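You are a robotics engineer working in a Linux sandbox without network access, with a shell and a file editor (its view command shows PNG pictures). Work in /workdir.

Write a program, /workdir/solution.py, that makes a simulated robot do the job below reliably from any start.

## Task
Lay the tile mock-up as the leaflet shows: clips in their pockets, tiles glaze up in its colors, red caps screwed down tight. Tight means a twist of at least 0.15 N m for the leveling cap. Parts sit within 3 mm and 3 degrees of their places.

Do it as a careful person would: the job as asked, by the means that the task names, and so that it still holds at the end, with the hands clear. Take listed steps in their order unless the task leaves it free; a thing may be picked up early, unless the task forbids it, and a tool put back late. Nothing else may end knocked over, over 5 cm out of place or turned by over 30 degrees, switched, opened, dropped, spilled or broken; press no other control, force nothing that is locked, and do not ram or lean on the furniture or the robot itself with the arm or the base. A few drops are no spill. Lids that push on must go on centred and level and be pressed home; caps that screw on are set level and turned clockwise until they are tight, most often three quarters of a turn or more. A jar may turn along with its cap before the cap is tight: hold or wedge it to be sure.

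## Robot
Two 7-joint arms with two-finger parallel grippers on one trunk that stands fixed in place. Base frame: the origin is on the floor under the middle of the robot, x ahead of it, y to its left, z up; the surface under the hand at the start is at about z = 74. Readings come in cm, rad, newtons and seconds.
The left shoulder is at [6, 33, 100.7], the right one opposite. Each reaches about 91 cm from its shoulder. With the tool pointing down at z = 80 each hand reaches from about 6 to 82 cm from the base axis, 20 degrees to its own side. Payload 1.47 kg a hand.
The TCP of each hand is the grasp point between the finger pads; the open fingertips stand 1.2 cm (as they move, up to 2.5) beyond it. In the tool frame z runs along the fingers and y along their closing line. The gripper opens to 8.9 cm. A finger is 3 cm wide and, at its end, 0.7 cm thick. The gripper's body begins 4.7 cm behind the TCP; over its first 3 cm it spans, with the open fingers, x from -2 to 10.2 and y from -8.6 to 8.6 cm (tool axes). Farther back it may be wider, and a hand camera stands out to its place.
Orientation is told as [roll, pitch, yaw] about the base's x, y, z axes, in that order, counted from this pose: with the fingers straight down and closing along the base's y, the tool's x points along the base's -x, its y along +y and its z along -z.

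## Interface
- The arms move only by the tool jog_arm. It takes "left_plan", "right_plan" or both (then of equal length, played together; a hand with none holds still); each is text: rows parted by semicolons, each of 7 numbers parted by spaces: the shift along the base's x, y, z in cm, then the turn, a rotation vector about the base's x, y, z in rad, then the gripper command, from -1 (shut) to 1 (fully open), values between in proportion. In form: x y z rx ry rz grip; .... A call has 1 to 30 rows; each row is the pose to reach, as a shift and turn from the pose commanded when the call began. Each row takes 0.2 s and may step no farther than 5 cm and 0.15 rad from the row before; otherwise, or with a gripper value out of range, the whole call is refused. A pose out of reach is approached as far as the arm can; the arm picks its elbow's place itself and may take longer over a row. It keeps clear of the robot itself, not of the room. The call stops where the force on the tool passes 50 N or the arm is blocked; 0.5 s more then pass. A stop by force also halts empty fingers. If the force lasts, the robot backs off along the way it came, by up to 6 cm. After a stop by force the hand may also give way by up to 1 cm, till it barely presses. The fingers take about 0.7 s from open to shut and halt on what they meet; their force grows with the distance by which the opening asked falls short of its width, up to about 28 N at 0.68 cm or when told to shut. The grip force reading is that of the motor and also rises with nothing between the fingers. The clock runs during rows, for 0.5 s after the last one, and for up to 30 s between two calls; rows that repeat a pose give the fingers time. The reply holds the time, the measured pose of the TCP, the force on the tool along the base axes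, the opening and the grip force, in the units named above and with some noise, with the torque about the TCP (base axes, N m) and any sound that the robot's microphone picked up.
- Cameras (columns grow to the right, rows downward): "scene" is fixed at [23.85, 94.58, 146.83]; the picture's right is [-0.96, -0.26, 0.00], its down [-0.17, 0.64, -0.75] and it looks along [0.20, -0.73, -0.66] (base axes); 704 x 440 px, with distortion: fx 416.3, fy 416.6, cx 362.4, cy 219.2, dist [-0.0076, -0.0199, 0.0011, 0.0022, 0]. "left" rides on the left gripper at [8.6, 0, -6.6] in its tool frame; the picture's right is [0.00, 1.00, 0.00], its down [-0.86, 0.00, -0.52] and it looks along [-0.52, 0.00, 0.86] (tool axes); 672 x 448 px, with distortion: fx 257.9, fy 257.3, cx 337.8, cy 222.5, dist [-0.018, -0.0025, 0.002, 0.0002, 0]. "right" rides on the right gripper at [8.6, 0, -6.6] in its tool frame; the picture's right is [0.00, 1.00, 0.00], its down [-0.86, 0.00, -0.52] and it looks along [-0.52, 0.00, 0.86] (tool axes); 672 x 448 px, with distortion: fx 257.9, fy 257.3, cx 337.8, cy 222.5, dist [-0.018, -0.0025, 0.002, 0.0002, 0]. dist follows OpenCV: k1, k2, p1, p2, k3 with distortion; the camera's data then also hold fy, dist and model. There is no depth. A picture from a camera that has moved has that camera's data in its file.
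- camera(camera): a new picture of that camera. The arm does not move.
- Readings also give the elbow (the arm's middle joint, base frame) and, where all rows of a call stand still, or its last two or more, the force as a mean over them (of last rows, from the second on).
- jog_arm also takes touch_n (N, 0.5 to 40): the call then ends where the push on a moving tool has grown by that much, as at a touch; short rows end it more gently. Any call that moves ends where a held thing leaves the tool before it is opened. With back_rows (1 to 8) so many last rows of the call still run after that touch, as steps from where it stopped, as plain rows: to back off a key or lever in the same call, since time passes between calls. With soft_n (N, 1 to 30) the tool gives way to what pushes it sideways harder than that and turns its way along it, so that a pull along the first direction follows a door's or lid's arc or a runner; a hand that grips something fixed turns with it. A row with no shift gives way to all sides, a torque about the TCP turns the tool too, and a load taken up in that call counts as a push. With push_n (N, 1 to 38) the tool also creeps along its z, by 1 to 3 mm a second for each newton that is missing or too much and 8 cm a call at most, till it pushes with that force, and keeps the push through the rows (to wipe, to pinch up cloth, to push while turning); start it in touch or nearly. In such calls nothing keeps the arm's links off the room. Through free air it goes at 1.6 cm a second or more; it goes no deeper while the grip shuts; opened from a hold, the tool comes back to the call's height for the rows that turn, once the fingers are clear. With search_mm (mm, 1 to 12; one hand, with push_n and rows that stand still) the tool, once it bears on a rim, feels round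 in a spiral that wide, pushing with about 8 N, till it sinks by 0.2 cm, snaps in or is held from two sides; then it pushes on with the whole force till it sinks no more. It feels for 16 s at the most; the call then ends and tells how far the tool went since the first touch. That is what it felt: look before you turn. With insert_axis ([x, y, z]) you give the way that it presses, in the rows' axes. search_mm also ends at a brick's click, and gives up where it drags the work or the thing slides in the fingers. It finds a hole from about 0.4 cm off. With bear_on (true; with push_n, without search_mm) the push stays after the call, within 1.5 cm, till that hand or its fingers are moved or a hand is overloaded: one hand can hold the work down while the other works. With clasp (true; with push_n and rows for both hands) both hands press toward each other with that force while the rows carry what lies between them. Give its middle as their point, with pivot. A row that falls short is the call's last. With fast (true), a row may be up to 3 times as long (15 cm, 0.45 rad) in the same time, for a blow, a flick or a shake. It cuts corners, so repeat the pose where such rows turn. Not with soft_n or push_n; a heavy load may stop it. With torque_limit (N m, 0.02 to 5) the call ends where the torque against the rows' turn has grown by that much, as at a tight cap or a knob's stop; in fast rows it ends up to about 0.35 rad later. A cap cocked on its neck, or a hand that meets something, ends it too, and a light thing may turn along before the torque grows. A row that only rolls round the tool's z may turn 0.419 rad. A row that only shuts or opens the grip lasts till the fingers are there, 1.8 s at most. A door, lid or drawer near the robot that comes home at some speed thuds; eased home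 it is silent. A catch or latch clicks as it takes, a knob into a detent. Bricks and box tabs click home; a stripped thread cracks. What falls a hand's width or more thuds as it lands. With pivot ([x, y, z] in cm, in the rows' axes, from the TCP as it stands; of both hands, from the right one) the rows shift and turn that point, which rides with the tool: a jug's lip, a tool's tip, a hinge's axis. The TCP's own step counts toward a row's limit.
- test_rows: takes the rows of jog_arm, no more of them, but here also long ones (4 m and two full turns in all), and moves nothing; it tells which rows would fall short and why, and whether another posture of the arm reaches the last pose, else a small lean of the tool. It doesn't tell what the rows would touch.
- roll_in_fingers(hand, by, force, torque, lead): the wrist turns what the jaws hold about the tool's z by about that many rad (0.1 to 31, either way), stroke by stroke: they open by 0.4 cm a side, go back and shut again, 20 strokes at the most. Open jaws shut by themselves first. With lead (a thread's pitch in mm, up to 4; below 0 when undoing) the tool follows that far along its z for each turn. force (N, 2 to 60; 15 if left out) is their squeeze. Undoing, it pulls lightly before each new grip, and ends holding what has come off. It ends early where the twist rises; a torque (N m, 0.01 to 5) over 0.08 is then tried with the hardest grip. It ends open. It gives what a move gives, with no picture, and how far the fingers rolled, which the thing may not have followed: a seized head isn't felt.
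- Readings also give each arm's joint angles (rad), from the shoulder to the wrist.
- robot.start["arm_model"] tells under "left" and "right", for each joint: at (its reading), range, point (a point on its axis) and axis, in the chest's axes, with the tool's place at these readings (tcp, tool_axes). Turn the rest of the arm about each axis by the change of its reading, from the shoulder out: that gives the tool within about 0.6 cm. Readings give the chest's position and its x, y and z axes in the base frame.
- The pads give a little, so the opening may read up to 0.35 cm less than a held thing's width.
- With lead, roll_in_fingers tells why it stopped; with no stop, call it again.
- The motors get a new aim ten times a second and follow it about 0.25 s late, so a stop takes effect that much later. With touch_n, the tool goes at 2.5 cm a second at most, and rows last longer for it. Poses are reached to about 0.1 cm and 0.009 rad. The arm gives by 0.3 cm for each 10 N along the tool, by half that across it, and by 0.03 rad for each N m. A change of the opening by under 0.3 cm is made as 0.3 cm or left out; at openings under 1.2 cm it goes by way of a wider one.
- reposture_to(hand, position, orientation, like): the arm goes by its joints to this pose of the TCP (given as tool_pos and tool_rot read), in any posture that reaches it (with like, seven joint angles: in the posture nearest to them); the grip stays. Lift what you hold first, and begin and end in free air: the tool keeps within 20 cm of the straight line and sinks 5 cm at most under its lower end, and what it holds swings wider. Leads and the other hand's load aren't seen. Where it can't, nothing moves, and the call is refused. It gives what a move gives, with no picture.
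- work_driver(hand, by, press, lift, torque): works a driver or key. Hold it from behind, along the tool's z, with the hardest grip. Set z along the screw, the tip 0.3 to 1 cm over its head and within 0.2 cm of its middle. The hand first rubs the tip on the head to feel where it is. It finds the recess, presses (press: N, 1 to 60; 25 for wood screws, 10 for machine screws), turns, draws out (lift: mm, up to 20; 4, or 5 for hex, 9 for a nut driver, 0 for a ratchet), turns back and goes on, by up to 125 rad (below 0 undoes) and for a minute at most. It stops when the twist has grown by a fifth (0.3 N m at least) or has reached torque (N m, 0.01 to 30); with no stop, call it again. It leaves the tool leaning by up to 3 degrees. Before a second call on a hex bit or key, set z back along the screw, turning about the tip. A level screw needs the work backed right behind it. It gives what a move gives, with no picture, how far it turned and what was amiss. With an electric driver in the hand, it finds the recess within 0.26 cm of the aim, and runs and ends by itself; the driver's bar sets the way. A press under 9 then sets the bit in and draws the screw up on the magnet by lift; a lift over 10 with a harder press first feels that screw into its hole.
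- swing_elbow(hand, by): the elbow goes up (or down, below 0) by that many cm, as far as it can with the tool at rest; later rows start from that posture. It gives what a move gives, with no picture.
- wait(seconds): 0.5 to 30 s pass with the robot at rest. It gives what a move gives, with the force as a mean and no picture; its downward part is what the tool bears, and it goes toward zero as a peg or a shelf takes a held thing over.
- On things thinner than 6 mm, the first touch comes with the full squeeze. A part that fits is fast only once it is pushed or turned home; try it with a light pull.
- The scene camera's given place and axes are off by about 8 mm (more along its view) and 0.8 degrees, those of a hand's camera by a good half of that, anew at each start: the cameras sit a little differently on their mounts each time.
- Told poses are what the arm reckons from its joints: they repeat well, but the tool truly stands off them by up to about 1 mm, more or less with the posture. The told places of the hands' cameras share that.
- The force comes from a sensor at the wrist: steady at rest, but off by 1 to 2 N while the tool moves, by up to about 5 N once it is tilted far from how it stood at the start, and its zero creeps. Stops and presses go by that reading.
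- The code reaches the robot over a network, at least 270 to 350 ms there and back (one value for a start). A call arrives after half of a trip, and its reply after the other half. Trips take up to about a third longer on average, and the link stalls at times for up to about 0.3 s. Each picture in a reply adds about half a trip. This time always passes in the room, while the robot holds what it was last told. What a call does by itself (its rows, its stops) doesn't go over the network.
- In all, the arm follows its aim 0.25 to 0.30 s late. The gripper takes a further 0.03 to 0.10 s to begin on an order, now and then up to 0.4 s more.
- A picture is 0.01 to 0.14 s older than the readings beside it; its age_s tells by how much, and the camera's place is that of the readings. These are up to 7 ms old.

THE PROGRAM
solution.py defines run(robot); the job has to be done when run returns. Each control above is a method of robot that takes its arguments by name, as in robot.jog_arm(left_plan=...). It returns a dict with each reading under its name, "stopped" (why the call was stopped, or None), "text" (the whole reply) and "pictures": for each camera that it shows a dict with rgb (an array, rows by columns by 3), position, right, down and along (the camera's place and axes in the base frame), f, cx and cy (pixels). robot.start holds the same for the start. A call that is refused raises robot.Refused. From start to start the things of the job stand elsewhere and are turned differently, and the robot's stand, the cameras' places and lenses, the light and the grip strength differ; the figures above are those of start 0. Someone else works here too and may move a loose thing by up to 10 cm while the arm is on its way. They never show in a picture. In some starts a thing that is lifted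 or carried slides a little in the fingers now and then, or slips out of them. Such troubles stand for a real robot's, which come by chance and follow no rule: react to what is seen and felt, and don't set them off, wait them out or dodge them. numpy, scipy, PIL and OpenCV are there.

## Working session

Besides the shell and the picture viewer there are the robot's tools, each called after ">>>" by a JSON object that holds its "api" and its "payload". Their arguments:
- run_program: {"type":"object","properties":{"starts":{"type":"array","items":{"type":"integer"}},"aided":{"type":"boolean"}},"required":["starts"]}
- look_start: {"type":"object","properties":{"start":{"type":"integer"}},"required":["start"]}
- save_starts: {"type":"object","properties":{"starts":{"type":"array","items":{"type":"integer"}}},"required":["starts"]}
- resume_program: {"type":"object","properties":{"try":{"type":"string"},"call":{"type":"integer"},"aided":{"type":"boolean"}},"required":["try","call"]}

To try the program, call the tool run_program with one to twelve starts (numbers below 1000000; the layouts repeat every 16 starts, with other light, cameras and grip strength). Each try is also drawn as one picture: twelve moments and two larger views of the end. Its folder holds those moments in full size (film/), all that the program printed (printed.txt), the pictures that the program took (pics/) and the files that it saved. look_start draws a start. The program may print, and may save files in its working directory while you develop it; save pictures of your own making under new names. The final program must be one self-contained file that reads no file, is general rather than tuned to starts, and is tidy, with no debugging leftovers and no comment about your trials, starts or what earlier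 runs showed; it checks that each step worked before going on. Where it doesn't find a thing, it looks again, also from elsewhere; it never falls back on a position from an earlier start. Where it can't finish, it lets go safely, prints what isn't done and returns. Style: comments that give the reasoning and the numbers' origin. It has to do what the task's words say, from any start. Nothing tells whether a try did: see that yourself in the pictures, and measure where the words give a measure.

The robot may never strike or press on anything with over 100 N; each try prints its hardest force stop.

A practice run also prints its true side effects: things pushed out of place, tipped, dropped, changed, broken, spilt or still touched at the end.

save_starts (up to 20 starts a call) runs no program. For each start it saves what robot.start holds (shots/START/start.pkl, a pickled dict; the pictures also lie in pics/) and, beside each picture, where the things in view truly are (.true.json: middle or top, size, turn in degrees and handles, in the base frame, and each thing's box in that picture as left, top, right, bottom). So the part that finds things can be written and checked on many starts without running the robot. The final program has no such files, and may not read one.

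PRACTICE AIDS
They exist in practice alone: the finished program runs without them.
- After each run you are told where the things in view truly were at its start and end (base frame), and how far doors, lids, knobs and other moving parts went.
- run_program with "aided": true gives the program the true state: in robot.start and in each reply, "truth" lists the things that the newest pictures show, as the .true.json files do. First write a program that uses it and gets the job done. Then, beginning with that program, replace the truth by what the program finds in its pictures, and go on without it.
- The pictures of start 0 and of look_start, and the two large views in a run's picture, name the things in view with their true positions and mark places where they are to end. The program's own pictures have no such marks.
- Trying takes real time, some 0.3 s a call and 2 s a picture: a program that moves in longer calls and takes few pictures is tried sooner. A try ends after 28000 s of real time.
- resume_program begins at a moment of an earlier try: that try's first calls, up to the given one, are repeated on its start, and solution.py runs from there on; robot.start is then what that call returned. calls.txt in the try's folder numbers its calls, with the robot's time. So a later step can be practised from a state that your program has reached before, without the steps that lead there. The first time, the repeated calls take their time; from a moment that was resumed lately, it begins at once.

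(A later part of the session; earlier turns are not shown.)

```bash
cd /workdir && cat src/f_job.py
```

```text
# --------------------------------------------------------------------------------------
# Handling one part
# --------------------------------------------------------------------------------------

THREAD_START = 1.86                 # a cap slides down its stem till it is this high over the floor
THREAD_LEAD = 2.5                   # mm a turn
TWIST = 0.25                        # N m: well over the 0.15 asked, and the pads still hold
DOWNWARD = [0, 0, -1]


def follow_load(arm, view, fresh=False):
    """Keeps up with a load that slides along the pads or turns between them.

    The first look after the grip tells how the camera misjudges this load in this hold.
    """
    kind, pose = arm.load.kind, arm.load.pose
    if fresh:
        arm.load_bias = Pose()
    if arm.load.turns == 1:         # a toppled part isn't set down exactly
        return
    seen = arm.load_bias * pose
    still, moved = (fit_edges([(view, view.clear(hide_load=False))], arm.pose,
                              lambda eye: placed(part_edges(kind, seen.local(eye)), seen), *search)
                    for search in (((0.02, 0.02, 0.02, 0, 0, 0), (2,)),
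                                   ((0.2, 0.03, 0.4, 0.005, 0.06, 0.005), (12, 6, 3, 2))))
    # The wide search may catch on edges behind the load, and gain up to 0.1 by that.
    # A slide of 2.5 mm makes it gain 0.5.
    if moved.share < max(0.6, still.share + (0 if fresh else 0.25)):
        return
    slide = arm.pose.inverse() * moved.pose
    change = apart(kind, slide * pose, pose)
    # The misjudgement is up to 3.5 mm at a corner; it changes by under 2 from look to look.
    if fresh and change < 0.45:
        arm.load_bias = slide
    elif change > 0.2:
        arm.load = arm.load._replace(pose=slide * pose)


class Handler:
    def __init__(self, bench):
        self.bench, self.planner = bench, Planner(bench)
        self.trying = None          # the arm and the tool pose of the stance now being tried

    # ---- taking, sliding and putting down ----

    def go_over(self, arm, stance):
        self.trying = arm, stance.tool
        opening = arm.opening if arm.load else stance.opening
        self.bench.travel(arm, self.bench.above(stance.tool, opening, arm.load),
                          None if arm.load else opening)

    def approach(self, arm, part, stance_for):
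        """Goes over a loose part and looks, till it lies where it is expected.

        Returns the part as seen from there, and the stance for it.
        """
        bench, settled = self.bench, False
        for _ in range(4):
            stance = stance_for(part)
            if stance is None:
                break
            if settled:
                return part, stance
            self.go_over(arm, stance)
            if part.stray:          # one view can't better the three that found it
                return part, stance
            shown = [new for new in bench.note(arm.view()) if new.kind == part.kind]
            seen = min(shown, key=lambda new: norm(new.pose.t - part.pose.t), default=None)
            if seen is None or not overlap(seen, part):
                bench.loose = [other for other in bench.loose if other is not part]
                raise Astray(part.kind, part.pose.t, "isn't where it was")
            settled, part = apart(part.kind, seen.pose, part.pose) < 0.8, seen
        raise Setback(f"the {arm.side} hand can't get at a {NAMES[part.kind]}")

    def reach_round(self, arm, hold, part):
        """Brings the open fingers down on both sides of a part. Returns it and the stance."""
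        part, stance = self.approach(arm, part, lambda part: self.planner.to_take(arm, hold, part))
        if abs(stance.opening - arm.asked_opening) > 0.1:
            arm.set_opening(stance.opening)
        self.bench.loose.remove(part)
        if arm.feel(stance.tool):
            raise Astray(part.kind, part.pose.t, "is in the fingers' way")
        return part, stance

    def take(self, arm, hold, part):
        part, stance = self.reach_round(arm, hold, part)
        arm.set_opening(0)
        if not max(0.15, hold.width - 0.45) < arm.opening < hold.width + 0.25:
            arm.set_opening(stance.opening)
            raise Astray(part.kind, part.pose.t, "isn't squarely between the fingers")
        # The fingers have pushed the part to their middle and turned it square to them.
        error = arm.pose.inverse() * stance.tool.shifted(-stance.lift * UP)
        error = Pose(error.t * (1, 0, 1), turn(turn_vector(error.R) * (0, 1, 0)))
        arm.load = hold._replace(pose=error * hold.pose)
        follow_load(arm, arm.view(), fresh=True)
        self.bench.rise(arm)

    def slide(self, arm, part, spot, shift):
        """Draws a tile along under the fingertips, which hold better than the table does."""
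        part, stance = self.approach(arm, part, lambda part: self.planner.to_press(arm, part, spot, shift))
        self.bench.loose.remove(part)
        touched = arm.feel(stance.tool.shifted(-0.5 * UP), 0.3, expected=0.9)
        if not touched or arm.pose.t[2] > stance.tool.t[2] + 0.5:
            raise Astray(part.kind, part.pose.t, "isn't under the fingers")
        rows = [arm.aim] * 3 + arm.line(arm.aim.shifted(shift), 0.7)
        arm.play(rows, [0] * len(rows), push_n=14, insert_axis=DOWNWARD)
        self.bench.rise(arm)
        if part.stray:
            raise Astray(part.kind, part.pose.t + shift, "has been drawn along")
        self.bench.loose.append(Part(part.kind, part.pose.shifted(shift), 0.75, 40))

    def let_go(self, arm, room=RELEASE):
        opening, arm.load = arm.load.width + room, None
        arm.set_opening(opening)
        self.bench.rise(arm)

    def put_down(self, arm, pose):
        """Sets the load on the table at a pose, after a look whether it is still free."""
        bench, kind = self.bench, arm.load.kind
        stance = self.planner.to_leave(arm, arm.load, pose)
        if stance:
            self.go_over(arm, stance)
            view = arm.view()
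            follow_load(arm, view)
            bench.note(view)
            stance = self.planner.to_leave(arm, arm.load, pose)
        if stance is None or not self.planner.is_free(Part(kind, pose), None, 1.0):
            raise Setback(f"a {NAMES[kind]} can't be put down there")
        touched = arm.feel(stance.tool.shifted(-0.4 * UP), 0.4, expected=0.7)
        rest = arm.pose * arm.load.pose
        if not touched or arm.pose.t[2] > stance.tool.t[2] + 0.6:
            raise Setback(f"a {NAMES[kind]} doesn't come down on the table")
        toppled = arm.load.turns == 1
        self.let_go(arm, 2.0 if toppled else RELEASE)
        if toppled:
            raise Astray(kind, rest.t, "has been let fall upright")
        bench.loose.append(Part(kind, Pose.level(*rest.t[:2], bench.table, rest.yaw), 0.9, 20))

    def clear_hand(self, arm):
        """Puts the load down on the nearest free place."""
        if arm.load.turns == 1:
            poses = self.planner.tilted_places(arm, arm.load, lean_of(arm.aim), arm.pose.t)
        else:
            poses = (part.pose for part in self.planner.free_places(arm.load.kind, arm.pose.t))
        for pose in islice(poses, 400):
            if self.planner.to_leave(arm, arm.load, pose):
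                return self.put_down(arm, pose)
        raise Setback(f"there is no place to put a {NAMES[arm.load.kind]} down")

    # ---- setting a part into its place ----

    def aim_at(self, arm, step):
        """Carries the load over its place and looks, till it is right over it.

        Returns the Stance for it.
        """
        bench = self.bench
        board, settled = bench.board, False
        for _ in range(4):
            stance = self.planner.to_leave(arm, arm.load, board * step.pose)
            if stance is None:
                break
            if settled:
                return stance
            self.go_over(arm, stance)
            view = arm.view()
            follow_load(arm, view)
            before, board = board, bench.refit_board(view)
            settled = board is not None and norm(board(step.pose.t) - before(step.pose.t)) < 0.6
            if board is None:
                bench.find_board([view])
                board = bench.board
        raise Setback(f"the {arm.side} hand can't bring a {NAMES[step.kind]} to its place")

    def load_offset(self, arm, step):
        """Where the load is, seen from its place, after a new look at both."""
        view = arm.view()
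        follow_load(arm, view)
        board = self.bench.refit_board(view)
        if board is None:
            raise Setback("the board isn't where it was")
        return (board * step.pose).local((arm.pose * arm.load.pose).t)

    def inspect(self, arm, step):
        """Books a step as done if the picture bears that out."""
        bench = self.bench
        if not bench.is_in_place(step, bench.looks_at_board([arm.view()])):
            raise Astray(step.kind, bench.board(step.pose.t), "doesn't show in its place")
        bench.laid.append(step)

    def set_clip(self, arm, step):
        tool = self.aim_at(arm, step).tool
        arm.move(tool.shifted((arm.aim.t[2] - tool.t[2]) * UP))
        arm.feel(tool.shifted(-0.3 * UP), expected=0.5)
        offset = self.load_offset(arm, step)
        if norm(offset[:2]) > 0.4 or offset[2] > 1.2:
            raise Setback("a clip misses its pocket")
        if offset[2] > 0.3:
            # The pocket leaves 0.5 mm a side. A clip that is in would drag the board round.
            arm.play([arm.aim] * 5, [0] * 5, push_n=10, search_mm=3, insert_axis=DOWNWARD)
        self.let_go(arm)
        self.inspect(arm, step)

    def set_tile(self, arm, step):
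        stance = self.aim_at(arm, step)
        tool = stance.tool.shifted(-stance.lift * UP)
        # The stems leave 0.7 mm beside a tile, so it passes them 3 mm farther off.
        row = step.pose.t[1]
        away = self.bench.board.R[:, 1] * np.sign(abs(row) - 5.5) * np.sign(row)
        arm.move(tool.shifted(0.3 * away + (arm.aim.t[2] - tool.t[2]) * UP))
        if (arm.feel(tool.shifted(0.3 * away + 1.3 * UP))
                or arm.feel(tool.shifted(0.05 * away + max(stance.lift, 0.1) * UP), 0.3)):
            raise Setback("a tile meets something on its way down")
        if norm(self.load_offset(arm, step)[:2]) > 0.25:
            raise Setback("a tile isn't over its cell")
        self.let_go(arm)
        self.inspect(arm, step)

    def set_cap(self, arm, step):
        tool = self.aim_at(arm, step).tool
        start = THREAD_START - step.pose.t[2]
        arm.move(tool.shifted((arm.aim.t[2] - tool.t[2]) * UP))
        arm.feel(tool.shifted((start - 0.4) * UP), 0.3, expected=0.6)
        offset = self.load_offset(arm, step)
        if norm(offset[:2]) > 0.5:
            raise Setback("a cap misses its stem")
        if offset[2] > start + 0.4:
            arm.play([arm.aim] * 5, [0] * 5, push_n=8, search_mm=3, insert_axis=DOWNWARD)
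            if self.load_offset(arm, step)[2] > start + 0.4:
                raise Setback("a cap doesn't go onto its stem")
        # A quarter turn under a light push starts the thread before the fingers let go.
        stem = Pose((arm.pose * arm.load.pose).t)
        rows = [stem * Pose.level(0, 0, 0, -0.133 * k) * stem.inverse() * arm.aim
                for k in range(1, 13)]
        arm.play(rows, [0] * len(rows), push_n=4)
        if norm(arm.load.pose(CAP_HEIGHT / 2 * UP)[:2]) > 0.3 or abs(lean_of(arm.aim)) > 0.05:
            self.let_go(arm)
            raise Astray("cap", stem.t, "has slid off the tool's axis")
        arm.load = None
        self.screw_down(arm, step)

    def screw_down(self, arm, step):
        """Turns the cap between the fingers till it is tight; that takes 17 to 18 rad."""
        for _ in range(2):
            stopped = arm.call(arm.robot.roll_in_fingers, hand=arm.side, by=20, force=15,
                               torque=TWIST, lead=THREAD_LEAD)["stopped"]
            arm.aim, arm.asked_opening = arm.pose, arm.opening
            if stopped:
                break
        if arm.opening < 2 * CAP_BODY + RELEASE:
            arm.set_opening(2 * CAP_BODY + 1.4)
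        self.bench.rise(arm)
        if "torque asked" not in str(stopped):
            self.bench.park(arm)
            raise Astray("cap", self.bench.board(step.pose.t), "isn't tight")
        self.inspect(arm, step)

    def screw_on(self, part, step):
        """Goes on screwing a cap that has been left on its thread."""
        upright = Pose(part.pose.t)
        move = self.planner.direct([part], upright, self.planner.holds_for("cap", upright, part))
        if move is None:
            raise Setback("no hand gets at a cap on its stem")
        self.reach_round(move.arm, move.hold, part)
        self.screw_down(move.arm, step)


# --------------------------------------------------------------------------------------
# The job
# --------------------------------------------------------------------------------------

PATIENCE = 24                       # so many things are tried for one part before giving up


class Job:
    def __init__(self, robot):
        self.bench = Bench(robot)
        self.handler = Handler(self.bench)
        self.planner = self.handler.planner
        self.leads = []             # (place, kind) to look over before going on
        self.settings = 0           # how often the part in hand has been brought to its place
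        self.last_setback = None

    def carry(self, arm, step):
        """Sets the part in hand. After two tries in vain it is put down, to be taken anew."""
        if self.settings >= 2 or arm.load.kind != step.kind:
            self.handler.clear_hand(arm)
            self.leads.append((self.bench.board(step.pose.t), None))
            return
        self.settings += 1
        setters = {"clip": self.handler.set_clip, "cap": self.handler.set_cap}
        setters.get(step.kind, self.handler.set_tile)(arm, step)

    def fetch(self, step):
        bench, handler = self.bench, self.handler
        if not any(part.kind == step.kind for part in bench.loose):
            bench.search(step)
            if not any(part.kind == step.kind for part in bench.loose):
                raise GiveUp(f"a {NAMES[step.kind]} isn't to be found")
        for part, stem in product(bench.loose, CAP_STEPS):
            x, y, z = bench.board.local(part.pose.t)
            if (part.kind == "cap" and stem not in bench.laid and part.pose.tilt < 0.2
                    and norm(stem.pose.t[:2] - (x, y)) < 0.6 and z < THREAD_START + 0.3):
                part.pose = Pose(part.pose.t)
                return handler.screw_on(part, stem)
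        target = bench.board * step.pose
        move = self.planner.next_move(step.kind, target)
        if move is None:
            part = max(bench.loose, key=lambda part: (part.stray, part.kind == step.kind))
            bench.loose.remove(part)
            raise Astray(part.kind, part.pose.t, "lies where no hand gets at it")
        if isinstance(move, Slide):
            return handler.slide(*move)
        self.settings = 0 if move.target is target else 2
        handler.take(move.arm, move.hold, move.part)
        if move.target is not target:
            handler.put_down(move.arm, move.target)

    def advance(self, step):
        """Does the next thing that is needed for a step, or only looks if there is none."""
        holder = next((arm for arm in self.bench.arms if arm.load), None)
        if holder:
            self.carry(holder, step)
        elif self.leads:
            place, kind = self.leads[-1]
            self.bench.look_over(place, step, kind)
            self.leads.pop()
        else:
            self.fetch(step)

    def attempt(self, action, *arguments):
        """Runs an action, and learns from a setback. Returns whether there was none."""
        self.handler.trying = None
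        try:
            action(*arguments)
            return True
        except Setback as setback:
            self.last_setback = setback
            if isinstance(setback, Astray):
                self.leads.append((setback.place, setback.kind))
            if self.handler.trying:
                self.planner.failures.append(self.handler.trying)
            return False

    def complete(self, steps):
        """Works till the steps are all done, always at the first one that isn't."""
        laid, most, tries = self.bench.laid, 0, 0
        while (step := next((step for step in steps if step not in laid), None)) or self.leads:
            most, tries = max(most, len(laid)), 0 if len(laid) > most else tries + 1
            if tries > PATIENCE:
                raise GiveUp(self.last_setback)
            self.attempt(self.advance, step)

    def work(self):
        if not any(self.attempt(self.bench.set_up) for _ in range(3)):
            raise GiveUp(self.last_setback)
        # Each stage is looked over before the next one pins it down.
        for steps in (CLIP_STEPS, CLIP_STEPS + TILE_STEPS, STEPS):
            self.complete(steps)
            self.leads.append((self.bench.board.t, None))
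            self.complete(steps)

    def withdraw(self):
        """Puts down what is in hand, and takes both hands away."""
        for arm in self.bench.arms:
            for _ in range(3):
                if arm.load:
                    self.attempt(self.handler.clear_hand, arm)
            if not any(self.attempt(self.bench.park, arm) for _ in range(2)):
                print(f"The {arm.side} arm can't withdraw: {self.last_setback}.")


def run(robot):
    job = Job(robot)
    try:
        job.work()
        print("The mock-up is laid: 4 clips, 10 tiles, 4 caps tight.")
    except GiveUp as reason:
        undone = [NAMES[step.kind] for step in STEPS if step not in job.bench.laid]
        print(f"Stopped: {reason}. Not in place: {', '.join(undone) or 'nothing, but unchecked'}.")
    job.withdraw()
```

```bash
cd /workdir && cat src/e_plan.py
```

```text
# --------------------------------------------------------------------------------------
# Choosing how to take a part and put it down
# --------------------------------------------------------------------------------------

RELEASE = 0.8                       # the fingers open by this much to let go
ROUGH = 2.0                         # the cost of a hold that only serves to bring a part nearer
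LEANS = (0, 0.12, 0.25, 0.4, 0.55, 0.7, 0.85)       # 0.55 adds about 12 cm to the reach

# Where a hand stands to take, press or leave a part, with which opening, and by how much
# that is higher than it would be with nothing in the fingers' way.
Stance = namedtuple("Stance", "cost tool opening lift")
# To carry a part to a pose.
Carry = namedtuple("Carry", "cost arm hold part target")
# To press on a spot of a tile, given in its frame, and so draw it along.
Slide = namedtuple("Slide", "arm part spot shift")


def list_holds(kind):
    """The ways to hold an upright part from above, the best first."""
    # Each: the tool's yaw on the part, the width, the height of the fingers' lowest corner
    # over the part's underside, the shifts off its middle, and the cost.
    if kind == "clip":
        grips = [(0.0, 2 * STEM_HALF[1], 1.8, (0,), 0.0)]
        grips += [(yaw, 2 * STEM_HALF[0], 1.8, (0,), ROUGH) for yaw in (1.3, math.pi / 2, 1.84)]
    elif kind == "cap":
        grips = [(0.0, 2 * CAP_BODY, 1.0, (0,), 0.0)]
    elif TILE_HALF_LENGTH[kind] > 5:
        grips = [(0.0, 2 * TILE_HALF_WIDTH, 0.15, (0, 1, -1, 2, -2, 3.5, -3.5), 0.0)]
    else:
        grips = [(math.pi / 2, 2 * TILE_HALF_LENGTH[kind], 0.15, (0, 0.8, -0.8), 0.0),
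                 (0.0, 2 * TILE_HALF_WIDTH, 0.15, (0, 1.5, -1.5), 0.2)]
    holds = []
    for (yaw, width, tip, shifts, cost), lean in product(grips, LEANS):
        tool = tool_pose((0, 0, 0), yaw, lean)
        if kind not in TILES:
            pinch = 0, 0, finger_length(width) - 0.6
            tip -= 0.9 * math.sin(lean)         # the lowest corner stands beside the part
        elif lean < 0.6:
            # The more they lean, the more the fingers take a tile with one corner only.
            pinch = -1.5 * lean / 0.7, 0, finger_length(width)
        else:
            continue
        height = tip + tool(pinch)[2] - tool((-1.5, 0, finger_length(width)))[2]
        for shift in shifts:
            place = turn(yaw * UP) @ (shift, 0, height) - tool(pinch)
            holds.append(Hold(kind, tool.shifted(place).inverse(), width,
                              cost + 2 * lean + 0.25 * abs(shift), SYMMETRY[kind]))
    return sorted(holds, key=lambda hold: hold.cost)


HOLDS = {kind: list_holds(kind) for kind in STOCK}


def righting_holds(part):
    """Holds on the base of a toppled part, each with the lean at which to let go of it.

    The hand can lean from -0.15, where its camera nears the table, to 1.0. That turns
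    the part by 66 degrees, and from under 60 it falls upright.
    """
    axes = part.pose.R
    downhill = np.cross(UP, axes[:, 2])         # a turn about this tilts it further
    if part.kind == "clip":
        side = int(abs(downhill @ axes[:, 1]) > abs(downhill @ axes[:, 0]))
        width, lines = 2 * PLATE_HALF[side], [axes[:, side] * np.sign(downhill @ axes[:, side])]
    else:
        width, lines = 2 * CAP_FLANGE, [downhill] if norm(downhill) > 0.4 else circle(1, 0, 6)
    ways = [(-1, -0.15, 1.0), (-1, 0.0, 1.0), (-1, 0.0, 0.85), (1, 1.0, -0.15), (1, 0.85, -0.15),
            (-1, 0.15, 1.0), (1, 0.7, -0.15)]
    # At the least it is laid down another way round, from which the next try can start.
    ways += [(sign, lean, lean) for lean in (0.0, 0.4) for sign in (1, -1)]
    for (sign, first, last), line in product(ways, lines):
        tool = tool_pose((0, 0, 0), math.atan2(-sign * line[0], sign * line[1]), first)
        tool = tool.shifted(part.pose((0, 0, 0.2)) - tool((0, 0, finger_length(width) - 0.9)))
        yield Hold(part.kind, tool.inverse() * part.pose, width, ROUGH, 1), last


def cheapest(options):
    return min(filter(None, options), key=lambda option: option.cost, default=None)


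class Planner:
    def __init__(self, bench):
        self.bench = bench
        self.failures = []          # (arm, tool pose) of the stances that haven't worked

    # ---- where a hand can stand ----

    def near(self, position, but=None, reach=14):
        """The obstacles that a hand at work there could meet."""
        bench = self.bench
        return [obstacle for obstacle in bench.low_obstacles(but) + [bench.board_obstacle()]
                if obstacle.distance(position) < reach]

    def has_room(self, arm, tool, opening):
        """Whether the arm reaches a pose and the one above it, clear of table and leaflet."""
        if arm.spare_reach(tool) < 0 or arm.spare_reach(tool.shifted(CARRY * UP)) < 0:
            return False
        spheres = arm.spheres(tool, opening)
        return (spheres[:, 2] - spheres[:, 3]).min() > self.bench.table + 1 and clearance(
            np.r_[spheres, finger_spheres(tool, opening)], self.bench.tall_obstacles()) > 0.5

    def stance(self, arm, tool, width, opening, but, most_lift, margin):
        """The lowest Stance over a pose at which the fingers can open and shut, or None."""
        if not self.has_room(arm, tool, opening):
            return None
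        spheres = np.r_[finger_spheres(tool, width), finger_spheres(tool, opening),
                        arm.spheres(tool, opening)]
        # The fingers' ends may come near a neighbour's top; the rest needs more room.
        spheres[spheres[:, 3] > 0, 3] += 0.15
        lifts = np.arange(0, most_lift + 0.01, 0.04)
        lifts = lifts[spheres[:, 2].min() + lifts > self.bench.table + 0.1]
        obstacles = self.near(tool.t, but)
        for lift in lifts:
            gap = clearance(spheres + (0, 0, lift, 0), obstacles)
            if gap > margin:
                failed = sum(other is arm and norm(pose.t - tool.t) < 2
                             and norm(turn_vector(pose.R @ tool.R.T)) < 0.1
                             for other, pose in self.failures)
                return Stance(lift + failed + float(ramp(gap, 0.6, 0.0)), tool.shifted(lift * UP),
                              opening, lift)
        return None

    def to_take(self, arm, hold, part):
        """The best Stance to take a part with this hold, or None."""
        stances = []
        for pose in alike(part.pose, hold.turns):
            tool = pose * hold.pose.inverse()
            # Where room is short, the fingers pass a part at 3.5 mm, thrice the eye's error.
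            for room, cost in ((1.6 if part.kind in TILES else 2.2, 0.0), (0.7, 0.8)):
                stance = self.stance(arm, tool, hold.width, min(FULL_OPENING, hold.width + room),
                                     part, 0.4 * part.stray, 0.12)
                if stance:
                    cost += stance.cost + 0.1 * abs(arm.twist(tool))
                    stances.append(stance._replace(cost=cost))
                    break
        return cheapest(stances)

    def to_leave(self, arm, hold, target, but=None):
        """The best Stance to leave a part at a pose, or None."""
        # A finger is too thick for a joint, so beside another a tile falls the last bit.
        most_lift = TILE_HEIGHT + 0.25 if hold.kind in TILES or hold.turns == 1 else 0.0
        # Screwing turns the tool clockwise, so it begins on the other side.
        best_twist = 1.0 if hold.kind == "cap" else 0.0
        stances = [self.stance(arm, pose * hold.pose.inverse(), hold.width, hold.width + RELEASE,
                               but, most_lift, 0.06) for pose in alike(target, hold.turns)]
        return cheapest(stance._replace(cost=stance.cost + 0.1 * abs(arm.twist(stance.tool) - best_twist))
                        for stance in stances if stance)

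    def to_press(self, arm, part, spot, shift):
        """A Stance for the shut fingers on a spot of a tile, with room to draw it, or None."""
        point = part.pose(spot)
        for lean, twist in product(LEANS[:1] + LEANS[2:], (0, 0.8, -0.8, 1.6, -1.6)):
            tool = arm.twisted(point, twist, lean)
            tool = tool.shifted(point - tool((-1.5 if lean else 0, 0, finger_length(0))))
            # Tiles as high as the one that is pressed don't count as in the way.
            if self.has_room(arm, tool, 0) and all(
                    self.stance(arm, tool.shifted(k * shift + 0.5 * UP), 0, 0, part, 0, 0.3)
                    for k in np.linspace(0, 1, 2 + int(norm(shift) / 2))):
                return Stance(lean, tool, 0.0, 0.0)
        return None

    # ---- carrying ----

    def holds_for(self, kind, target, but=None):
        """(cost, arm, hold) of the ways to bring a part into its place on the board."""
        # A cap is screwed on with the tool along its stem.
        limit = {"cap": 0, "clip": ROUGH - 0.1}.get(kind, math.inf)
        ways = [(hold.cost + stance.cost, arm, hold)
                for arm, hold in product(self.bench.arms, HOLDS[kind])
                if hold.cost <= limit and (stance := self.to_leave(arm, hold, target, but))]
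        return sorted(ways, key=lambda way: way[0])

    def direct(self, parts, target, ways):
        """The best Carry of one of the parts straight into its place, or None."""
        best = None
        for (cost, arm, hold), part in product(ways, parts):
            cost += 2 * (1 - min(part.score, 0.9))
            if best is None or cost < best.cost:
                stance = self.to_take(arm, hold, part)
                best = cheapest([best, stance and Carry(cost + stance.cost, arm, hold, part, target)])
        return best

    def is_on_table(self, part):
        """Whether a part lies within what is known to be table."""
        edge = cv2.convexHull(np.float32(self.bench.table_top))
        return all(cv2.pointPolygonTest(edge, (float(x), float(y)), True) > -1
                   for x, y, _ in part.pieces()[0])

    def is_free(self, part, but, margin):
        obstacles = self.near(part.pose.t, but) + self.bench.tall_obstacles()
        return self.is_on_table(part) and clearance(part_spheres(part), obstacles) > margin

    def free_places(self, kind, near, but=None, margin=2.0):
        """Places on the table where a part could be put, as Parts, the nearest first."""
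        bench = self.bench
        low, high = np.min(bench.table_top, 0), np.max(bench.table_top, 0)
        spots = np.array([(x, y, bench.table) for x in np.arange(low[0] + 2, high[0], 2.0)
                          for y in np.arange(low[1] + 2, high[1], 2.0)])
        room = min(SHAPES[kind][0][:, :2].max(0)) + margin
        for obstacle in bench.low_obstacles(but) + bench.tall_obstacles() + [bench.board_obstacle()]:
            spots = spots[obstacle.distance(spots) > room]
        for spot in spots[np.argsort(norm(spots - near))]:
            for yaw in np.radians(np.arange(0, 180, 180 if kind == "cap" else 30)):
                part = Part(kind, Pose.level(*spot, yaw))
                if self.is_free(part, but, margin):
                    yield part

    def takes(self, part, limit=math.inf):
        """For each arm the first two ways to take a part, as (cost, arm, hold)."""
        takes = []
        for arm in self.bench.arms:
            stances = ((hold, self.to_take(arm, hold, part))
                       for hold in HOLDS[part.kind] if hold.cost < limit)
            takes += islice(((hold.cost + stance.cost, arm, hold) for hold, stance in stances
                             if stance and hold.cost + stance.cost < limit), 2)
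        return sorted(takes, key=lambda take: take[0])

    def relay(self, parts, toward, ways=None):
        """A Carry to a free place on the table, from where one of the ways leads on, or None."""
        onward = ways and [way for way in ways if way[0] < ways[0][0] + 0.5][:6]
        choices = [(takes, part) for part in parts if (takes := self.takes(part))]
        for takes, part in sorted(choices, key=lambda c: c[0][0][0] + 2 * (1 - c[1].score)):
            # With no way to go on by, it is only to be put out of the way.
            but, margin = (part, 2.0) if onward else (None, 3.0)
            for stop in self.free_places(part.kind, (part.pose.t + toward) / 2, but, margin):
                if onward and all(arm.spare_reach(arm.twisted(stop.pose.t, 0)) < 2 for _, arm, _ in onward):
                    continue
                for cost, arm, hold in takes:
                    if self.to_leave(arm, hold, stop.pose, part) and (not onward or any(
                            self.to_take(arm, hold, stop) for _, arm, hold in onward)):
                        return Carry(cost, arm, hold, part, stop.pose)
        return None

    def tilted_places(self, arm, hold, lean, near, but=None):
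        """Poses on free places for a part that a hand lets go of at a lean."""
        # Leaning sideways, the wrist stays well bent.
        for place, twist in product(islice(self.free_places("cap", near, but, 4.0), 150), (1.8, -1.8)):
            pose = Pose(place.pose.t, (arm.twisted(place.pose.t, twist, lean) * hold.pose).R)
            yield pose.shifted((self.bench.table - part_spheres(Part(hold.kind, pose))[:, 2].min()) * UP)

    def righting(self, part):
        """A Carry that lets a toppled part fall upright on a free place, or None."""
        for (hold, lean), arm in product(righting_holds(part), self.bench.arms):
            if self.to_take(arm, hold, part):
                for target in self.tilted_places(arm, hold, lean, part.pose.t, part):
                    if self.to_leave(arm, hold, target, part):
                        return Carry(ROUGH, arm, hold, part, target)
        return None

    # ---- sliding ----

    def can_slide(self, part, shift):
        """Whether a tile would get no nearer than 6 mm, or than it is, to anything."""
        way = np.linspace(0, 1, 2 + int(norm(shift) / 0.7))[:, None, None] * np.r_[shift, 0]
        spheres = part_spheres(part)
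        return all(clearance(spheres + way, [obstacle]) > min(0.6, clearance(spheres, [obstacle]) - 0.1)
                   for obstacle in self.near(part.pose.t, part, 30) + self.bench.tall_obstacles())

    def slide(self, parts):
        """The shortest Slide that brings one of the tiles to where it can be taken, or None."""
        bench, spot = self.bench, TILE_HEIGHT * UP
        for limit, length, part in product((0.9, 1.8), (2, 4, 6, 9, 12, 15, 18), parts):
            for shift in circle(length, 0, 16):
                end = Part(part.kind, Pose.level(*(part.pose.t + shift)[:2], bench.table, part.pose.yaw))
                if clearance(part_spheres(end), [bench.board_obstacle()]) < 0:
                    end.pose.t[2] = max(part.pose.t[2], bench.board.t[2] + RIB_HEIGHT)
                if self.can_slide(part, shift) and self.is_on_table(end):
                    with bench.without(part):
                        takeable = self.takes(end, limit)
                    for arm in bench.arms if takeable else ():
                        if self.to_press(arm, part, spot, shift):
                            return Slide(arm, part, spot, shift)
        return None

    def nudge(self, part, target):
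        """A Slide that draws a tile into its cell by the end that is most amiss, or None."""
        if part.kind not in TILES or apart(part.kind, part.pose, target) > 2:
            return None
        home = min(alike(target, 2), key=lambda pose: abs(wrap(pose.yaw - part.pose.yaw)))
        spots = [np.array([side * (TILE_HALF_LENGTH[part.kind] - 2.5), 0, TILE_HEIGHT])
                 for side in (-1, 1)]
        spot = max(spots, key=lambda spot: norm(home(spot) - part.pose(spot)))
        shift = (home(spot) - part.pose(spot)) * (1, 1, 0)
        # The fingers lag by some 1.5 mm as they draw.
        shift += 0.15 * unit(shift)
        return next((Slide(arm, part, spot, shift) for arm in self.bench.arms
                     if self.to_press(arm, part, spot, shift)), None)

    # ---- what to do next ----

    def fetch(self, parts, target):
        """The Carry or Slide that gets one of the parts nearer to its place, or None."""
        kind = parts[0].kind
        ways = self.holds_for(kind, target)
        move = self.direct(parts, target, ways) or self.relay(parts, target.t, ways)
        if move is None and kind in TILES:
            move = self.slide(parts)
        return move or self.make_room(parts)

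    def make_room(self, parts):
        """A Carry that takes away a neighbour which keeps the fingers from a part, or None."""
        bench = self.bench
        for part, other in product(parts, bench.loose):
            if other not in parts and clearance(part_spheres(part), part_obstacles(other)) < 10:
                with bench.without(other):
                    helps = self.takes(part) or part.kind in TILES and self.slide([part])
                if helps and (move := self.relay([other], 2 * other.pose.t - part.pose.t)):
                    return move
        return None

    def next_move(self, kind, target):
        """Parts that have fallen come first, from the top down: they may be in the way."""
        bench = self.bench
        strays = sorted((part for part in bench.loose if part.stray), key=lambda part: -part.pose.t[2])
        if not strays:
            parts = [part for part in bench.loose if part.kind == kind]
            return self.fetch(parts, target)
        part = strays[0]
        if part.pose.tilt > TOPPLED and part.kind not in TILES:
            return self.righting(part) or self.make_room([part])
        if part.kind == kind and len(strays) == 1:
            return self.nudge(part, target) or self.fetch([part], target)
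        return self.relay([part], part.pose.t) or (self.slide([part]) if part.kind in TILES else None)
```

```bash
cd /workdir && ls runs | tail -15 && cat t_fk.py && cat t_j.py && cat seg.sh && cat sum.sh && cat src/dev.py src/x_job.py
```

```text
022_start7
023_start0
024_start1
025_start18
025_start19
025_start20
025_start22
025_start24
025_start25
025_start26
025_start27
025_start28
025_start29
025_start31
025_start7
from t_lib import *
class K:
    def __init__(s,start,side):
        m=start['arm_model'][side];s.q0=np.array(m['at']);s.p=np.array(m['point']);s.a=np.array(m['axis']);s.T=Pose(m['tcp'],np.array(m['tool_axes']).T);s.C=Pose(start['chest position'],np.array(start['chest axes'],float).T);s.lim=np.array(m['range'])
    def fk(s,q):
        M=Pose()
        for p,a,d in zip(s.p,s.a,q-s.q0):
            R=turn(a*d);M=M*Pose(p-R@p,R)
        return s.C*M*s.T
    def err(s,q,g): f=s.fk(q);return np.r_[(g.t-f.t)/30,turn_vector(g.R@f.R.T)]
    def ik(s,q,g,n=6):
        for _ in range(n):
            e=s.err(q,g);J=np.stack([(e-s.err(q+1e-4*d,g))/1e-4 for d in np.eye(7)],1);q=np.clip(q+J.T@np.linalg.solve(J@J.T+1e-4*np.eye(6),e),*s.lim.T)
        return q
    def go(s,q,g):
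        a=s.fk(q);r=turn_vector(g.R@a.R.T)
        for k in np.linspace(0,1,15)[1:]: q=s.ik(q,Pose(a.t+k*(g.t-a.t),turn(k*r)@a.R),2)
        return q
    def dev(s,a,b):
        P=np.array([s.fk(a+k*(b-a)).t for k in np.linspace(0,1,21)]);L=np.linspace(P[0],P[-1],21)
        return min(P[0,2],P[-1,2])-P[:,2].min(),norm(P[:,None]-L).min(1).max()
if __name__=='__main__':
  cases=[]
  for d in sorted(glob.glob('runs/025_*')):
    S=stream(d+'/rec.pkl')
    for n,(name,kw,r) in enumerate(S):
        last=n==len(S)-1 and d[-2:] in('27','29')
        if name=='reposture_to' or last:
            side=kw.get('hand') or ('left' if d[-2:]=='27' else 'right');k=n-1+last
            while side+'_joint angles' not in S[k][2]: k-=1
            q=np.array(S[k][2][side+'_joint angles']);M=K(S[0][2],side);g=M.fk(q);sg=1 if side=='left' else -1
            q1=M.ik(np.array([-.29,-.56,0,2.5,0,1.2,q[6]]),g,20) if last else np.array(r[side+'_joint angles'])
            out=[]
            for rad,h in((44,24),(46,32),(50,30),(42,40)):
                g2=Pose(np.r_[6+rad*.96,sg*(33+rad*.28),74+h],g.R);qa=M.go(q,g2);qb=M.ik(np.array([-.29,0,0,2,0,1.2,q[6]]),g2,20);out.append('%.0f/%.0f'%M.dev(qa,qb))
            print(d[-2:],n,side[0],'REF'*last,q.round(1),q1.round(1),'sink %.1f dev %.1f'%M.dev(q,q1),out)
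from t_lib import *
run,side,a,b=sys.argv[1],sys.argv[2],int(sys.argv[3]),int(sys.argv[4])
S=stream(f'runs/{run}/rec.pkl')
for n in range(a,min(b+1,len(S))):
    name,kw,r=S[n]
    if side+'_plan' in kw or kw.get('hand')==side: print(n,name[:4],r[side+'_tool_pos'],r[side+'_tool_rot'],r[side+'_joint angles'],r[side+'_elbow'],r['stopped'] or '')
#!/bin/bash
# seg.sh RUN FROM TO
awk -v a=$2 -v b=$3 '/^  #/{n=substr($1,2)+0} n>=a&&n<=b' runs/$1/log.txt | sed -E 's/ M \[[^]]*\]//; s/ el [0-9]+ q7 [-0-9.]+//; s/jog_ //; s/\{.touch_n.: 5\}/T/' | grep -v ' camera ' | cut -c1-${W:-160}
#!/bin/bash
# sum.sh PREFIX : setbacks and odd moves of each try
for d in runs/$1_*; do echo "== $d $(tail -1 $d/log.txt) | $(cat $d/printed.txt | head -3 | cut -c1-150)"
awk '/^STEP/{s=$2} /^  #/{n=$1} /^SETBACK|^HUNT|^MOVE (SLIDE|None)|^REFUSED|Error|^   SPOT.*XX/{print "  s" s, n, $0}' $d/log.txt | cut -c1-${W:-150} | head -${N:-14}; done
import pickle as _pk, time as _time, traceback as _tb
_LOG=open('log.txt','w')
def log(*a): print(*a,file=_LOG,flush=True)
def fp(p): return '(%.2f %.2f %.2f y%.1f t%.1f)'%(*p.t,math.degrees(p.yaw),math.degrees(p.tilt))
_STD=('stopped','text','clock','truth','pictures','chest position','chest axes','taken')
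class Rec:
    def __init__(s,r): s.r=r;s.start=r.start;s.Refused=r.Refused;s.n=0;s.f=open('rec.pkl','wb');s.truth=r.start.get('truth');_pk.dump(('start',{},dict(r.start)),s.f)
    def __getattr__(s,name):
        def call(**kw):
            try: r=getattr(s.r,name)(**kw)
            except s.r.Refused as e: log('REFUSED',name,kw,e);raise
            s.n+=1;_pk.dump((name,kw,dict(r)),s.f);s.f.flush();s.truth=r.get('truth',s.truth)
            ex={k:v for k,v in r.items() if k not in _STD and not k.startswith(('left_','right_')) and 'joints allow' not in k and 'as much as was asked' not in str(v)}
            if name in('camera','test_rows'): log('  #%d'%s.n,name,kw.get('camera',''),ex or '');return r
            h='left' if 'left_plan' in kw or kw.get('hand')=='left' else 'right' if name!='wait' else getattr(s,'h','left');s.h=h
            log('  #%d %.0fs'%(s.n,r['clock']),name[:4],h[0],{k:v for k,v in kw.items() if 'plan' not in k and k!='hand'} or '',r[h+'_tool_pos'],r[h+'_tool_rot'],'F',r[h+'_force'],'M',r[h+'_moment'],'w',r[h+'_width'],'el',round(r[h+'_elbow'][2]),'q7',r[h+'_joint angles'][6],'STOP' if r['stopped'] else '',ex or '')
            return r
        return call
def _pp(p): return None if p is None else (p.t,p.R)
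def _up(p): return None if p is None else Pose(*p)
def dump(b):
    parts=lambda L:[(p.kind,_pp(p.pose),p.score,p.distance,p.stray) for p in L]
    return dict(board=_pp(b.board),leaf=_pp(b.leaflet),loose=parts(b.loose),laid=parts(b.laid),top=np.array(b.table_top),arm_model=b.robot.start['arm_model'],
        cams={a.side:(a.camera.mount,a.camera.wood) for a in b.arms},extra={k:getattr(b,k) for k in('rows','tight') if hasattr(b,k)})
def undump(b,S):
    parts=lambda L:[Part(k,_up(p),*r) for k,p,*r in L]
    b.board,b.leaflet,b.loose,b.laid,b.table_top=_up(S['board']),_up(S['leaf']),parts(S['loose']),parts(S['laid']),list(S['top'])
    b.laid[:]=[min(STEPS,key=lambda s:norm(s.pose.t-p.pose.t)) for p in b.laid]
    for a in b.arms: a.camera.mount,a.camera.wood=S['cams'][a.side];a.camera.calibrated=True
    for k,v in S.get('extra',{}).items(): setattr(b,k,v)
def fparts(L): return ' '.join('%s%s s%.2f%s;'%(p.kind[:2],fp(p.pose),p.score,' STRAY'*p.stray) for p in L)
_CTX={};_BENCH=[]
_bi=Bench.__init__
def _init(s,robot): _BENCH[:]=[s];_bi(s,robot)
Bench.__init__=_init
_av=Arm.view
def _view(s,reply=None):
    if reply is not None and s.side not in reply.get('pictures',{}): return None
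    v=_av(s,reply)
    if reply is None:
        import sys
        st=dump(_BENCH[0]);st.pop('arm_model')
        _CTX[s.robot.n]=dict(st,side=s.side,tool=_pp(s.pose),opening=s.opening,load=s.load and s.load._replace(pose=_pp(s.load.pose))._asdict(),caller=sys._getframe(1).f_code.co_name)
        _pk.dump(_CTX,open('ctx.pkl','wb'))
    return v
Arm.view=_view

def _wrap(cls,name,after=None,before=None):
    f=getattr(cls,name)
    def g(*a,**k):
        if before: before(*a,**k)
        r=f(*a,**k)
        if after: after(r,*a,**k)
        return r
    setattr(cls,name,g)
def _rel(a,b):
    d=a.inverse()*b;return '%s r%s'%(d.t.round(2),np.degrees(turn_vector(d.R)).round(1))
def _fh(h):
    t=h.pose.inverse();return '%s w%.1f lean%.2f c%.2f'%(h.kind,h.width,lean_of(t),h.cost)
import sys as _sys
_fe=fit_edges
def fit_edges(sights,guess,edges_from,spread,reaches=(6,3,2)):
    f=_fe(sights,guess,edges_from,spread,reaches)
    a,b=_sys._getframe(1),_sys._getframe(2)
    s='sh%.2f n%d/%d'%(f.share,f.count,f.in_view)
    if a.f_code.co_name=='follow_load':
        arm=a.f_locals['arm'];sl=arm.pose.inverse()*f.pose
        log('   load',arm.load.kind,'fresh'*a.f_locals['fresh'],_rel(arm.pose,f.pose),'ch%.2f'%apart(arm.load.kind,sl*arm.load.pose,arm.load.pose),s,_true(arm))
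    elif b.f_code.co_name=='refit_board': log('   board',fp(f.pose),_rel(guess,f.pose),s)
    elif b.f_code.co_name=='spot_board': log('   SPOT',fp(f.pose),s)
    elif b.f_code.co_name=='is_in_place':
        st=b.f_locals['step'];log('   place',STEPS.index(st),st.kind,_rel(guess,f.pose),'ap%.2f'%apart(st.kind,f.pose,guess),s)
    return f
def _true(arm):
    T=[t for t in arm.robot.truth or [] if 'board' not in t['name']]
    if not T: return ''
    p=arm.pose*arm.load.pose;c=p((0,0,max(q[:,2].max() for q in SHAPES[arm.load.kind])/2));t=min(T,key=lambda t:norm(t['centre']-c))
    return 'TRUE %s tilt%s'%(((t['centre']-c)@arm.pose.R).round(2),t.get('tilt'))
_si=Setback.__init__
def _sinit(s,*a): Exception.__init__(s,*a);log('SETBACK',type(s).__name__,*a,'in',' '.join(f.name for f in _tb.extract_stack()[-7:-1] if f.name not in('g','__init__','attempt','advance')))
Setback.__init__=_sinit
def _fm(m):
    if m is None: return 'None'
    if isinstance(m,Slide): return 'SLIDE %s %s spot%s shift%s'%(m.arm.side,fparts([m.part]),m.spot.round(1),m.shift.round(1))
    return 'CARRY c%.2f %s %s %s -> %s'%(m.cost,m.arm.side,_fh(m.hold),fparts([m.part]),fp(m.target))
_wrap(Planner,'next_move',after=lambda r,*a:log('MOVE',_fm(r)))
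_wrap(Handler,'approach',after=lambda r,*a:log('   seen',fparts([r[0]]),'op%.1f lift%.2f c%.2f'%(r[1].opening,r[1].lift,r[1].cost)))
_wrap(Handler,'aim_at',after=lambda r,*a:log('   aimed lift%.2f'%r.lift))
_wrap(Handler,'put_down',before=lambda s,arm,pose:log('PUT',fp(pose)))
_wrap(Handler,'load_offset',after=lambda r,*a:log('   offset',r.round(2)))
_wrap(Bench,'look_over',before=lambda s,place,step=None,kind=None:log('LOOKOVER',place.round(1),kind),after=lambda r,s,*a,**k:log('   laid',[STEPS.index(p) for p in s.laid],'loose',fparts(s.loose)))
_wrap(Bench,'hunt',after=lambda r,s,kind,*a:log('HUNT',kind,r and fparts(s.loose[-1:])))
_wrap(Bench,'set_up',after=lambda r,s:log('SETUP',fp(s.board),fparts(s.loose),s.missing()))
_SEEN=[None]
def _adv(job,step):
    b=job.bench
    if step is not _SEEN[0] and step is not None:
        _SEEN[0]=step
        log('STEP',STEPS.index(step),step.kind,step.pose.t,'call',b.robot.n,'cpu %.0f'%_time.process_time());_pk.dump(dump(b),open('state%d.pkl'%STEPS.index(step),'wb'))
_wrap(Job,'advance',before=_adv)
_run=run
def run(robot):
    if 'arm_model' not in robot.start:
        robot.start=dict(robot.start,arm_model=STATE['arm_model'])
        Bench.set_up=lambda b:(undump(b,STATE),globals().get('experiment',lambda j:0)(_sys._getframe(1).f_locals['self']))
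    robot=Rec(robot)
    try: _run(robot)
    except Exception as e: log(_tb.format_exc());print('CRASH',e)
    log('END call',robot.n,'cpu %.0f'%_time.process_time())
```

```bash
cd /workdir && cat src/b_stray.py
```

```text
# --------------------------------------------------------------------------------------
# Finding a part that has fallen, and so may lie anyhow and on anything
# --------------------------------------------------------------------------------------

TOPPLED = 1.0                       # tilted by more, a clip or a cap has fallen over


def box_skin(half, middle, spacing):
    """Rows of point, outward normal and area for the faces of a box."""
    rows = []
    for axis, side in product(range(3), (-1, 1)):
        counts = np.ceil(2 * np.array(half) / spacing).astype(int)
        counts[axis] = 1
        spans = [(2 * np.arange(n) + 1 - n) / n * size for n, size in zip(counts, half)]
        spans[axis] = [side * half[axis]]
        area = 4 * np.prod(half) / half[axis] / counts.prod()
        rows += [(*np.add(point, middle), *side * np.eye(3)[axis], area) for point in product(*spans)]
    return np.array(rows)


def skin(kind):
    """Rows of point, outward normal and area for the faces that have a part's colour."""
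    if kind == "clip":
        stem = (CLIP_HEIGHT - PLATE_HEIGHT) / 2
        return np.r_[box_skin((*PLATE_HALF, PLATE_HEIGHT / 2), PLATE_HEIGHT / 2 * UP, 0.6),
                     box_skin((*STEM_HALF, stem), (CLIP_HEIGHT - stem) * UP, 0.7)]
    if kind == "cap":
        outline = np.array([(CAP_BORE, 0), (CAP_BODY, 0), (CAP_FLANGE, 0), (CAP_FLANGE, CAP_RIM),
                            (CAP_BODY, CAP_CONE), (CAP_BODY, 1.4), (CAP_BODY, 2.05),
                            (CAP_BODY, CAP_HEIGHT), (CAP_BORE, CAP_HEIGHT)])
        return np.vstack([np.c_[circle(*(a + b) / 2, 16), circle(*unit(b - a)[::-1] * (1, -1), 16),
                                np.full(16, math.pi * (a + b)[0] * norm(b - a) / 16)]
                          for a, b in zip(outline, outline[1:])])
    faces = box_skin((TILE_HALF_LENGTH[kind], TILE_HALF_WIDTH, TILE_HEIGHT / 2),
                     TILE_HEIGHT / 2 * UP, 0.75)
    return faces[faces[:, 5] > 0]


def rest_attitudes(kind):
    """The turns in which a part comes to rest: upright, or on its rim and its top."""
    return {"clip": [(0, 0, 0), (1.97, 0, 0), (0, 1.81, 0)],
            "cap": [(0, 0, 0), (1.83, 0, 0), (math.pi, 0, 0)]}.get(kind, [(0, 0, 0)])


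def leaders(places, scores, count, crowd):
    """The indices of the best scores, with no more than a crowd of them within 2.5 cm."""
    chosen = []
    for index in np.argsort(-scores):
        if len(chosen) < count and (norm(places[chosen] - places[index]) < 2.5).sum() < crowd:
            chosen.append(index)
    return chosen


class Hunt:
    """The search for one part round a place, in views from several sides.

    A pose scores by how much of the part's colour its outline takes in, less what else it
    takes in. Where known parts explain the colour, it counts neither way.
    """

    def __init__(self, kind, place, views, board, known, hidden):
        self.kind = kind
        self.middle = max(piece[:, 2].max() for piece in SHAPES[kind]) / 3 * UP
        self.skin = skin(kind) - (*self.middle, 0, 0, 0, 0)
        self.plans = [Plan(view, place[:2] - 19, place[:2] + 19, board.t[2], 0.14, hidden)
                      for view in views]
        self.evidence = [self.weigh(plan, board, known) for plan in self.plans]
        # The ground's height; within 3 mm of a step it may be that of either side.
        plan = self.plans[0]
        ground = np.full_like(plan.seen, board.t[2] - BOARD_FLOOR)
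        pieces = [piece for part in known for piece in part.pieces() if part.pose.tilt < 0.1]
        for piece in sorted([board(BOARD_SHAPE)] + pieces, key=lambda piece: piece[:, 2].max()):
            fill_hull(ground, (piece[:, :2] - plan.low) / plan.step, piece[:, 2].max())
        self.ground = np.dstack([change(ground, np.ones((5, 5))) for change in (cv2.erode, cv2.dilate)])

    def weigh(self, plan, board, known):
        maps = colour_maps(plan, board, [piece for part in known for piece in part.pieces()])
        whites = ("white", "clip")
        kinds = whites if self.kind in whites else (self.kind,)
        explained = plan.covered(piece for part in known if part.kind in kinds
                                 for piece in part.pieces())
        evidence = 2 * maps[self.kind] - 1
        if self.kind in whites:     # the trim and the label are light, too
            x, y = np.moveaxis(abs(board.local(plan.points)[..., :2]), -1, 0)
            rim = np.maximum(x - 15.3, y - 10.8)
            explained[(0 < rim) & ((rim < 1.0) | (rim < 2.8) & (x < LABEL_X))] = 1
        elif self.kind != "cap":    # glare
            evidence = np.minimum(evidence + maps["white"], 1)
        if self.kind == "clip":     # nothing of a clip is 4 cm wide
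            explained |= cv2.morphologyEx(np.uint8(evidence > 0), cv2.MORPH_OPEN, np.ones((29, 29)))
        evidence[(grown(explained, 2) > 0) & (evidence > 0)] = 0
        return cv2.GaussianBlur(evidence * plan.seen, (0, 0), 1.2)

    def scores(self, middles, turns):
        """For each pose, the evidence within its outline and that outline's size."""
        matrices = turns.as_matrix().transpose(0, 2, 1)
        points, normals = self.skin[:, :3] @ matrices + middles[:, None], self.skin[:, 3:6] @ matrices
        # Faces of a clip that don't look up take on the colour of the ground.
        areas = self.skin[:, 6] * (ramp(normals[..., 2], 0.1, 0.4) if self.kind == "clip" else 1)
        total = size = 0
        for plan, evidence in zip(self.plans, self.evidence):
            rays = plan.view.pose.t - points
            angles = areas * np.maximum((rays * normals).sum(2), 0) / norm(rays) ** 3
            total = total + (angles * sample(evidence, plan.cells(points))).sum(1)
            size = size + angles.sum(1)
        # A part neither sinks into what is under it nor floats, though a rib may bear it.
        ground = sample(self.ground, (points[..., :2] - plan.low) / plan.step)
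        over_low, over_high = (points[..., 2:] - ground).min(1).T
        rest = TILE_HEIGHT if self.kind in TILES else 0      # only its top is listed
        amiss = np.maximum(rest - 0.45 - over_low, 0) + np.maximum(over_high - rest - 0.5, 0)
        return total - 0.5 * amiss * size, size

    def candidates(self, count=2400):
        """Poses drawn at random over the part's colour, and then climbing to their peaks."""
        random = np.random.default_rng(0)
        middles = []
        for plan, evidence in zip(self.plans, self.evidence):
            _, blobs, stats, _ = cv2.connectedComponentsWithStats(np.uint8(cv2.blur(evidence, (5, 5)) > 0.3))
            if blobs.any():
                # A patch that is bigger than the part, like the floor, gets no more draws.
                odds = 1 / np.maximum(stats[blobs[blobs > 0], 4] * plan.step ** 2, self.skin[:, 6].sum() / 2)
                spots = random.choice(plan.points[blobs > 0], count // len(self.plans), p=odds / odds.sum())
                rays = plan.view.pose.t - spots
                middles.append(spots + rays / rays[:, 2:] * random.uniform(-1, 2.5, (len(spots), 1)))
        if not middles:
            return []
        middles = np.vstack(middles)
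        turns = (Rotation.from_rotvec(random.uniform(-math.pi, math.pi, (len(middles), 1)) * UP)
                 * Rotation.from_rotvec(random.choice(rest_attitudes(self.kind), len(middles))))
        score, _ = self.scores(middles, turns)
        # A far corner moves as much by a turn as by a shift.
        turn_step = np.array([0.5, 0.5, 1]) / norm(self.skin[:, :3]).max()
        for keep, step in zip(np.geomspace(150, 24, 28).astype(int), np.geomspace(0.8, 0.03, 28)):
            parents = np.repeat(leaders(middles, score, keep, keep // 6), 12)
            noise = random.normal(0, step, (len(parents), 6)) * (random.random((len(parents), 6)) < 0.6)
            noise[::12] = 0
            middles = middles[parents] + noise[:, :3]
            turns = Rotation.from_rotvec(noise[:, 3:] * turn_step) * turns[parents]
            score, size = self.scores(middles, turns)
            best = score.reshape(-1, 12).argmax(1) + np.arange(0, len(score), 12)
            middles, turns, score, size = middles[best], turns[best], score[best], size[best]
        return [Part(self.kind, Pose(middles[i], turns[i].as_matrix()) * Pose(-self.middle),
                     score[i] / size[i]) for i in leaders(middles, score, 12, 2)]

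    def contrast(self, part):
        """By how much (0 to 1) the part stands out from its surroundings in two of the views."""
        contrasts = [0.0, 0.0]
        for plan, evidence in zip(self.plans, self.evidence):
            inside = plan.covered(part.pieces())
            around = (grown(inside, 6) - grown(inside, 2)) * plan.seen
            if (inside * plan.seen).sum() > 0.5 * inside.sum() and around.sum() > 20:
                contrasts.append(-(evidence * around).sum() / around.sum())
        return float(ramp(sorted(contrasts)[-2], 0.0, 0.5))

    def refined(self, part):
        """An upright part fitted to its edges, which also tell whether it is really there."""
        if part.pose.tilt > TOPPLED:
            return Part(self.kind, part.pose, part.score * self.contrast(part))
        sights = [plan.sight for plan in self.plans]
        turns = (0, math.pi / 2) if self.kind == "clip" else (0,)
        fit = max((fit_part(sights, Part(self.kind, part.pose * Pose.level(0, 0, 0, yaw)),
                            (0.5, 0.5, 0.5, 0.2, 0.2, 0.2), (8, 5, 3, 2)) for yaw in turns),
                  key=lambda fit: fit.share)
        total, size = self.scores(fit.pose(self.middle)[None], Rotation.from_matrix(fit.pose.R[None]))
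        return Part(self.kind, fit.pose, float(ramp(total[0] / size[0], -0.2, 0.4)) * fit.share)

    def part(self):
        """The part that suits the views best, or None."""
        best = max(map(self.refined, self.candidates()), key=lambda part: part.score, default=None)
        return best if best and best.score > 0.45 else None
```

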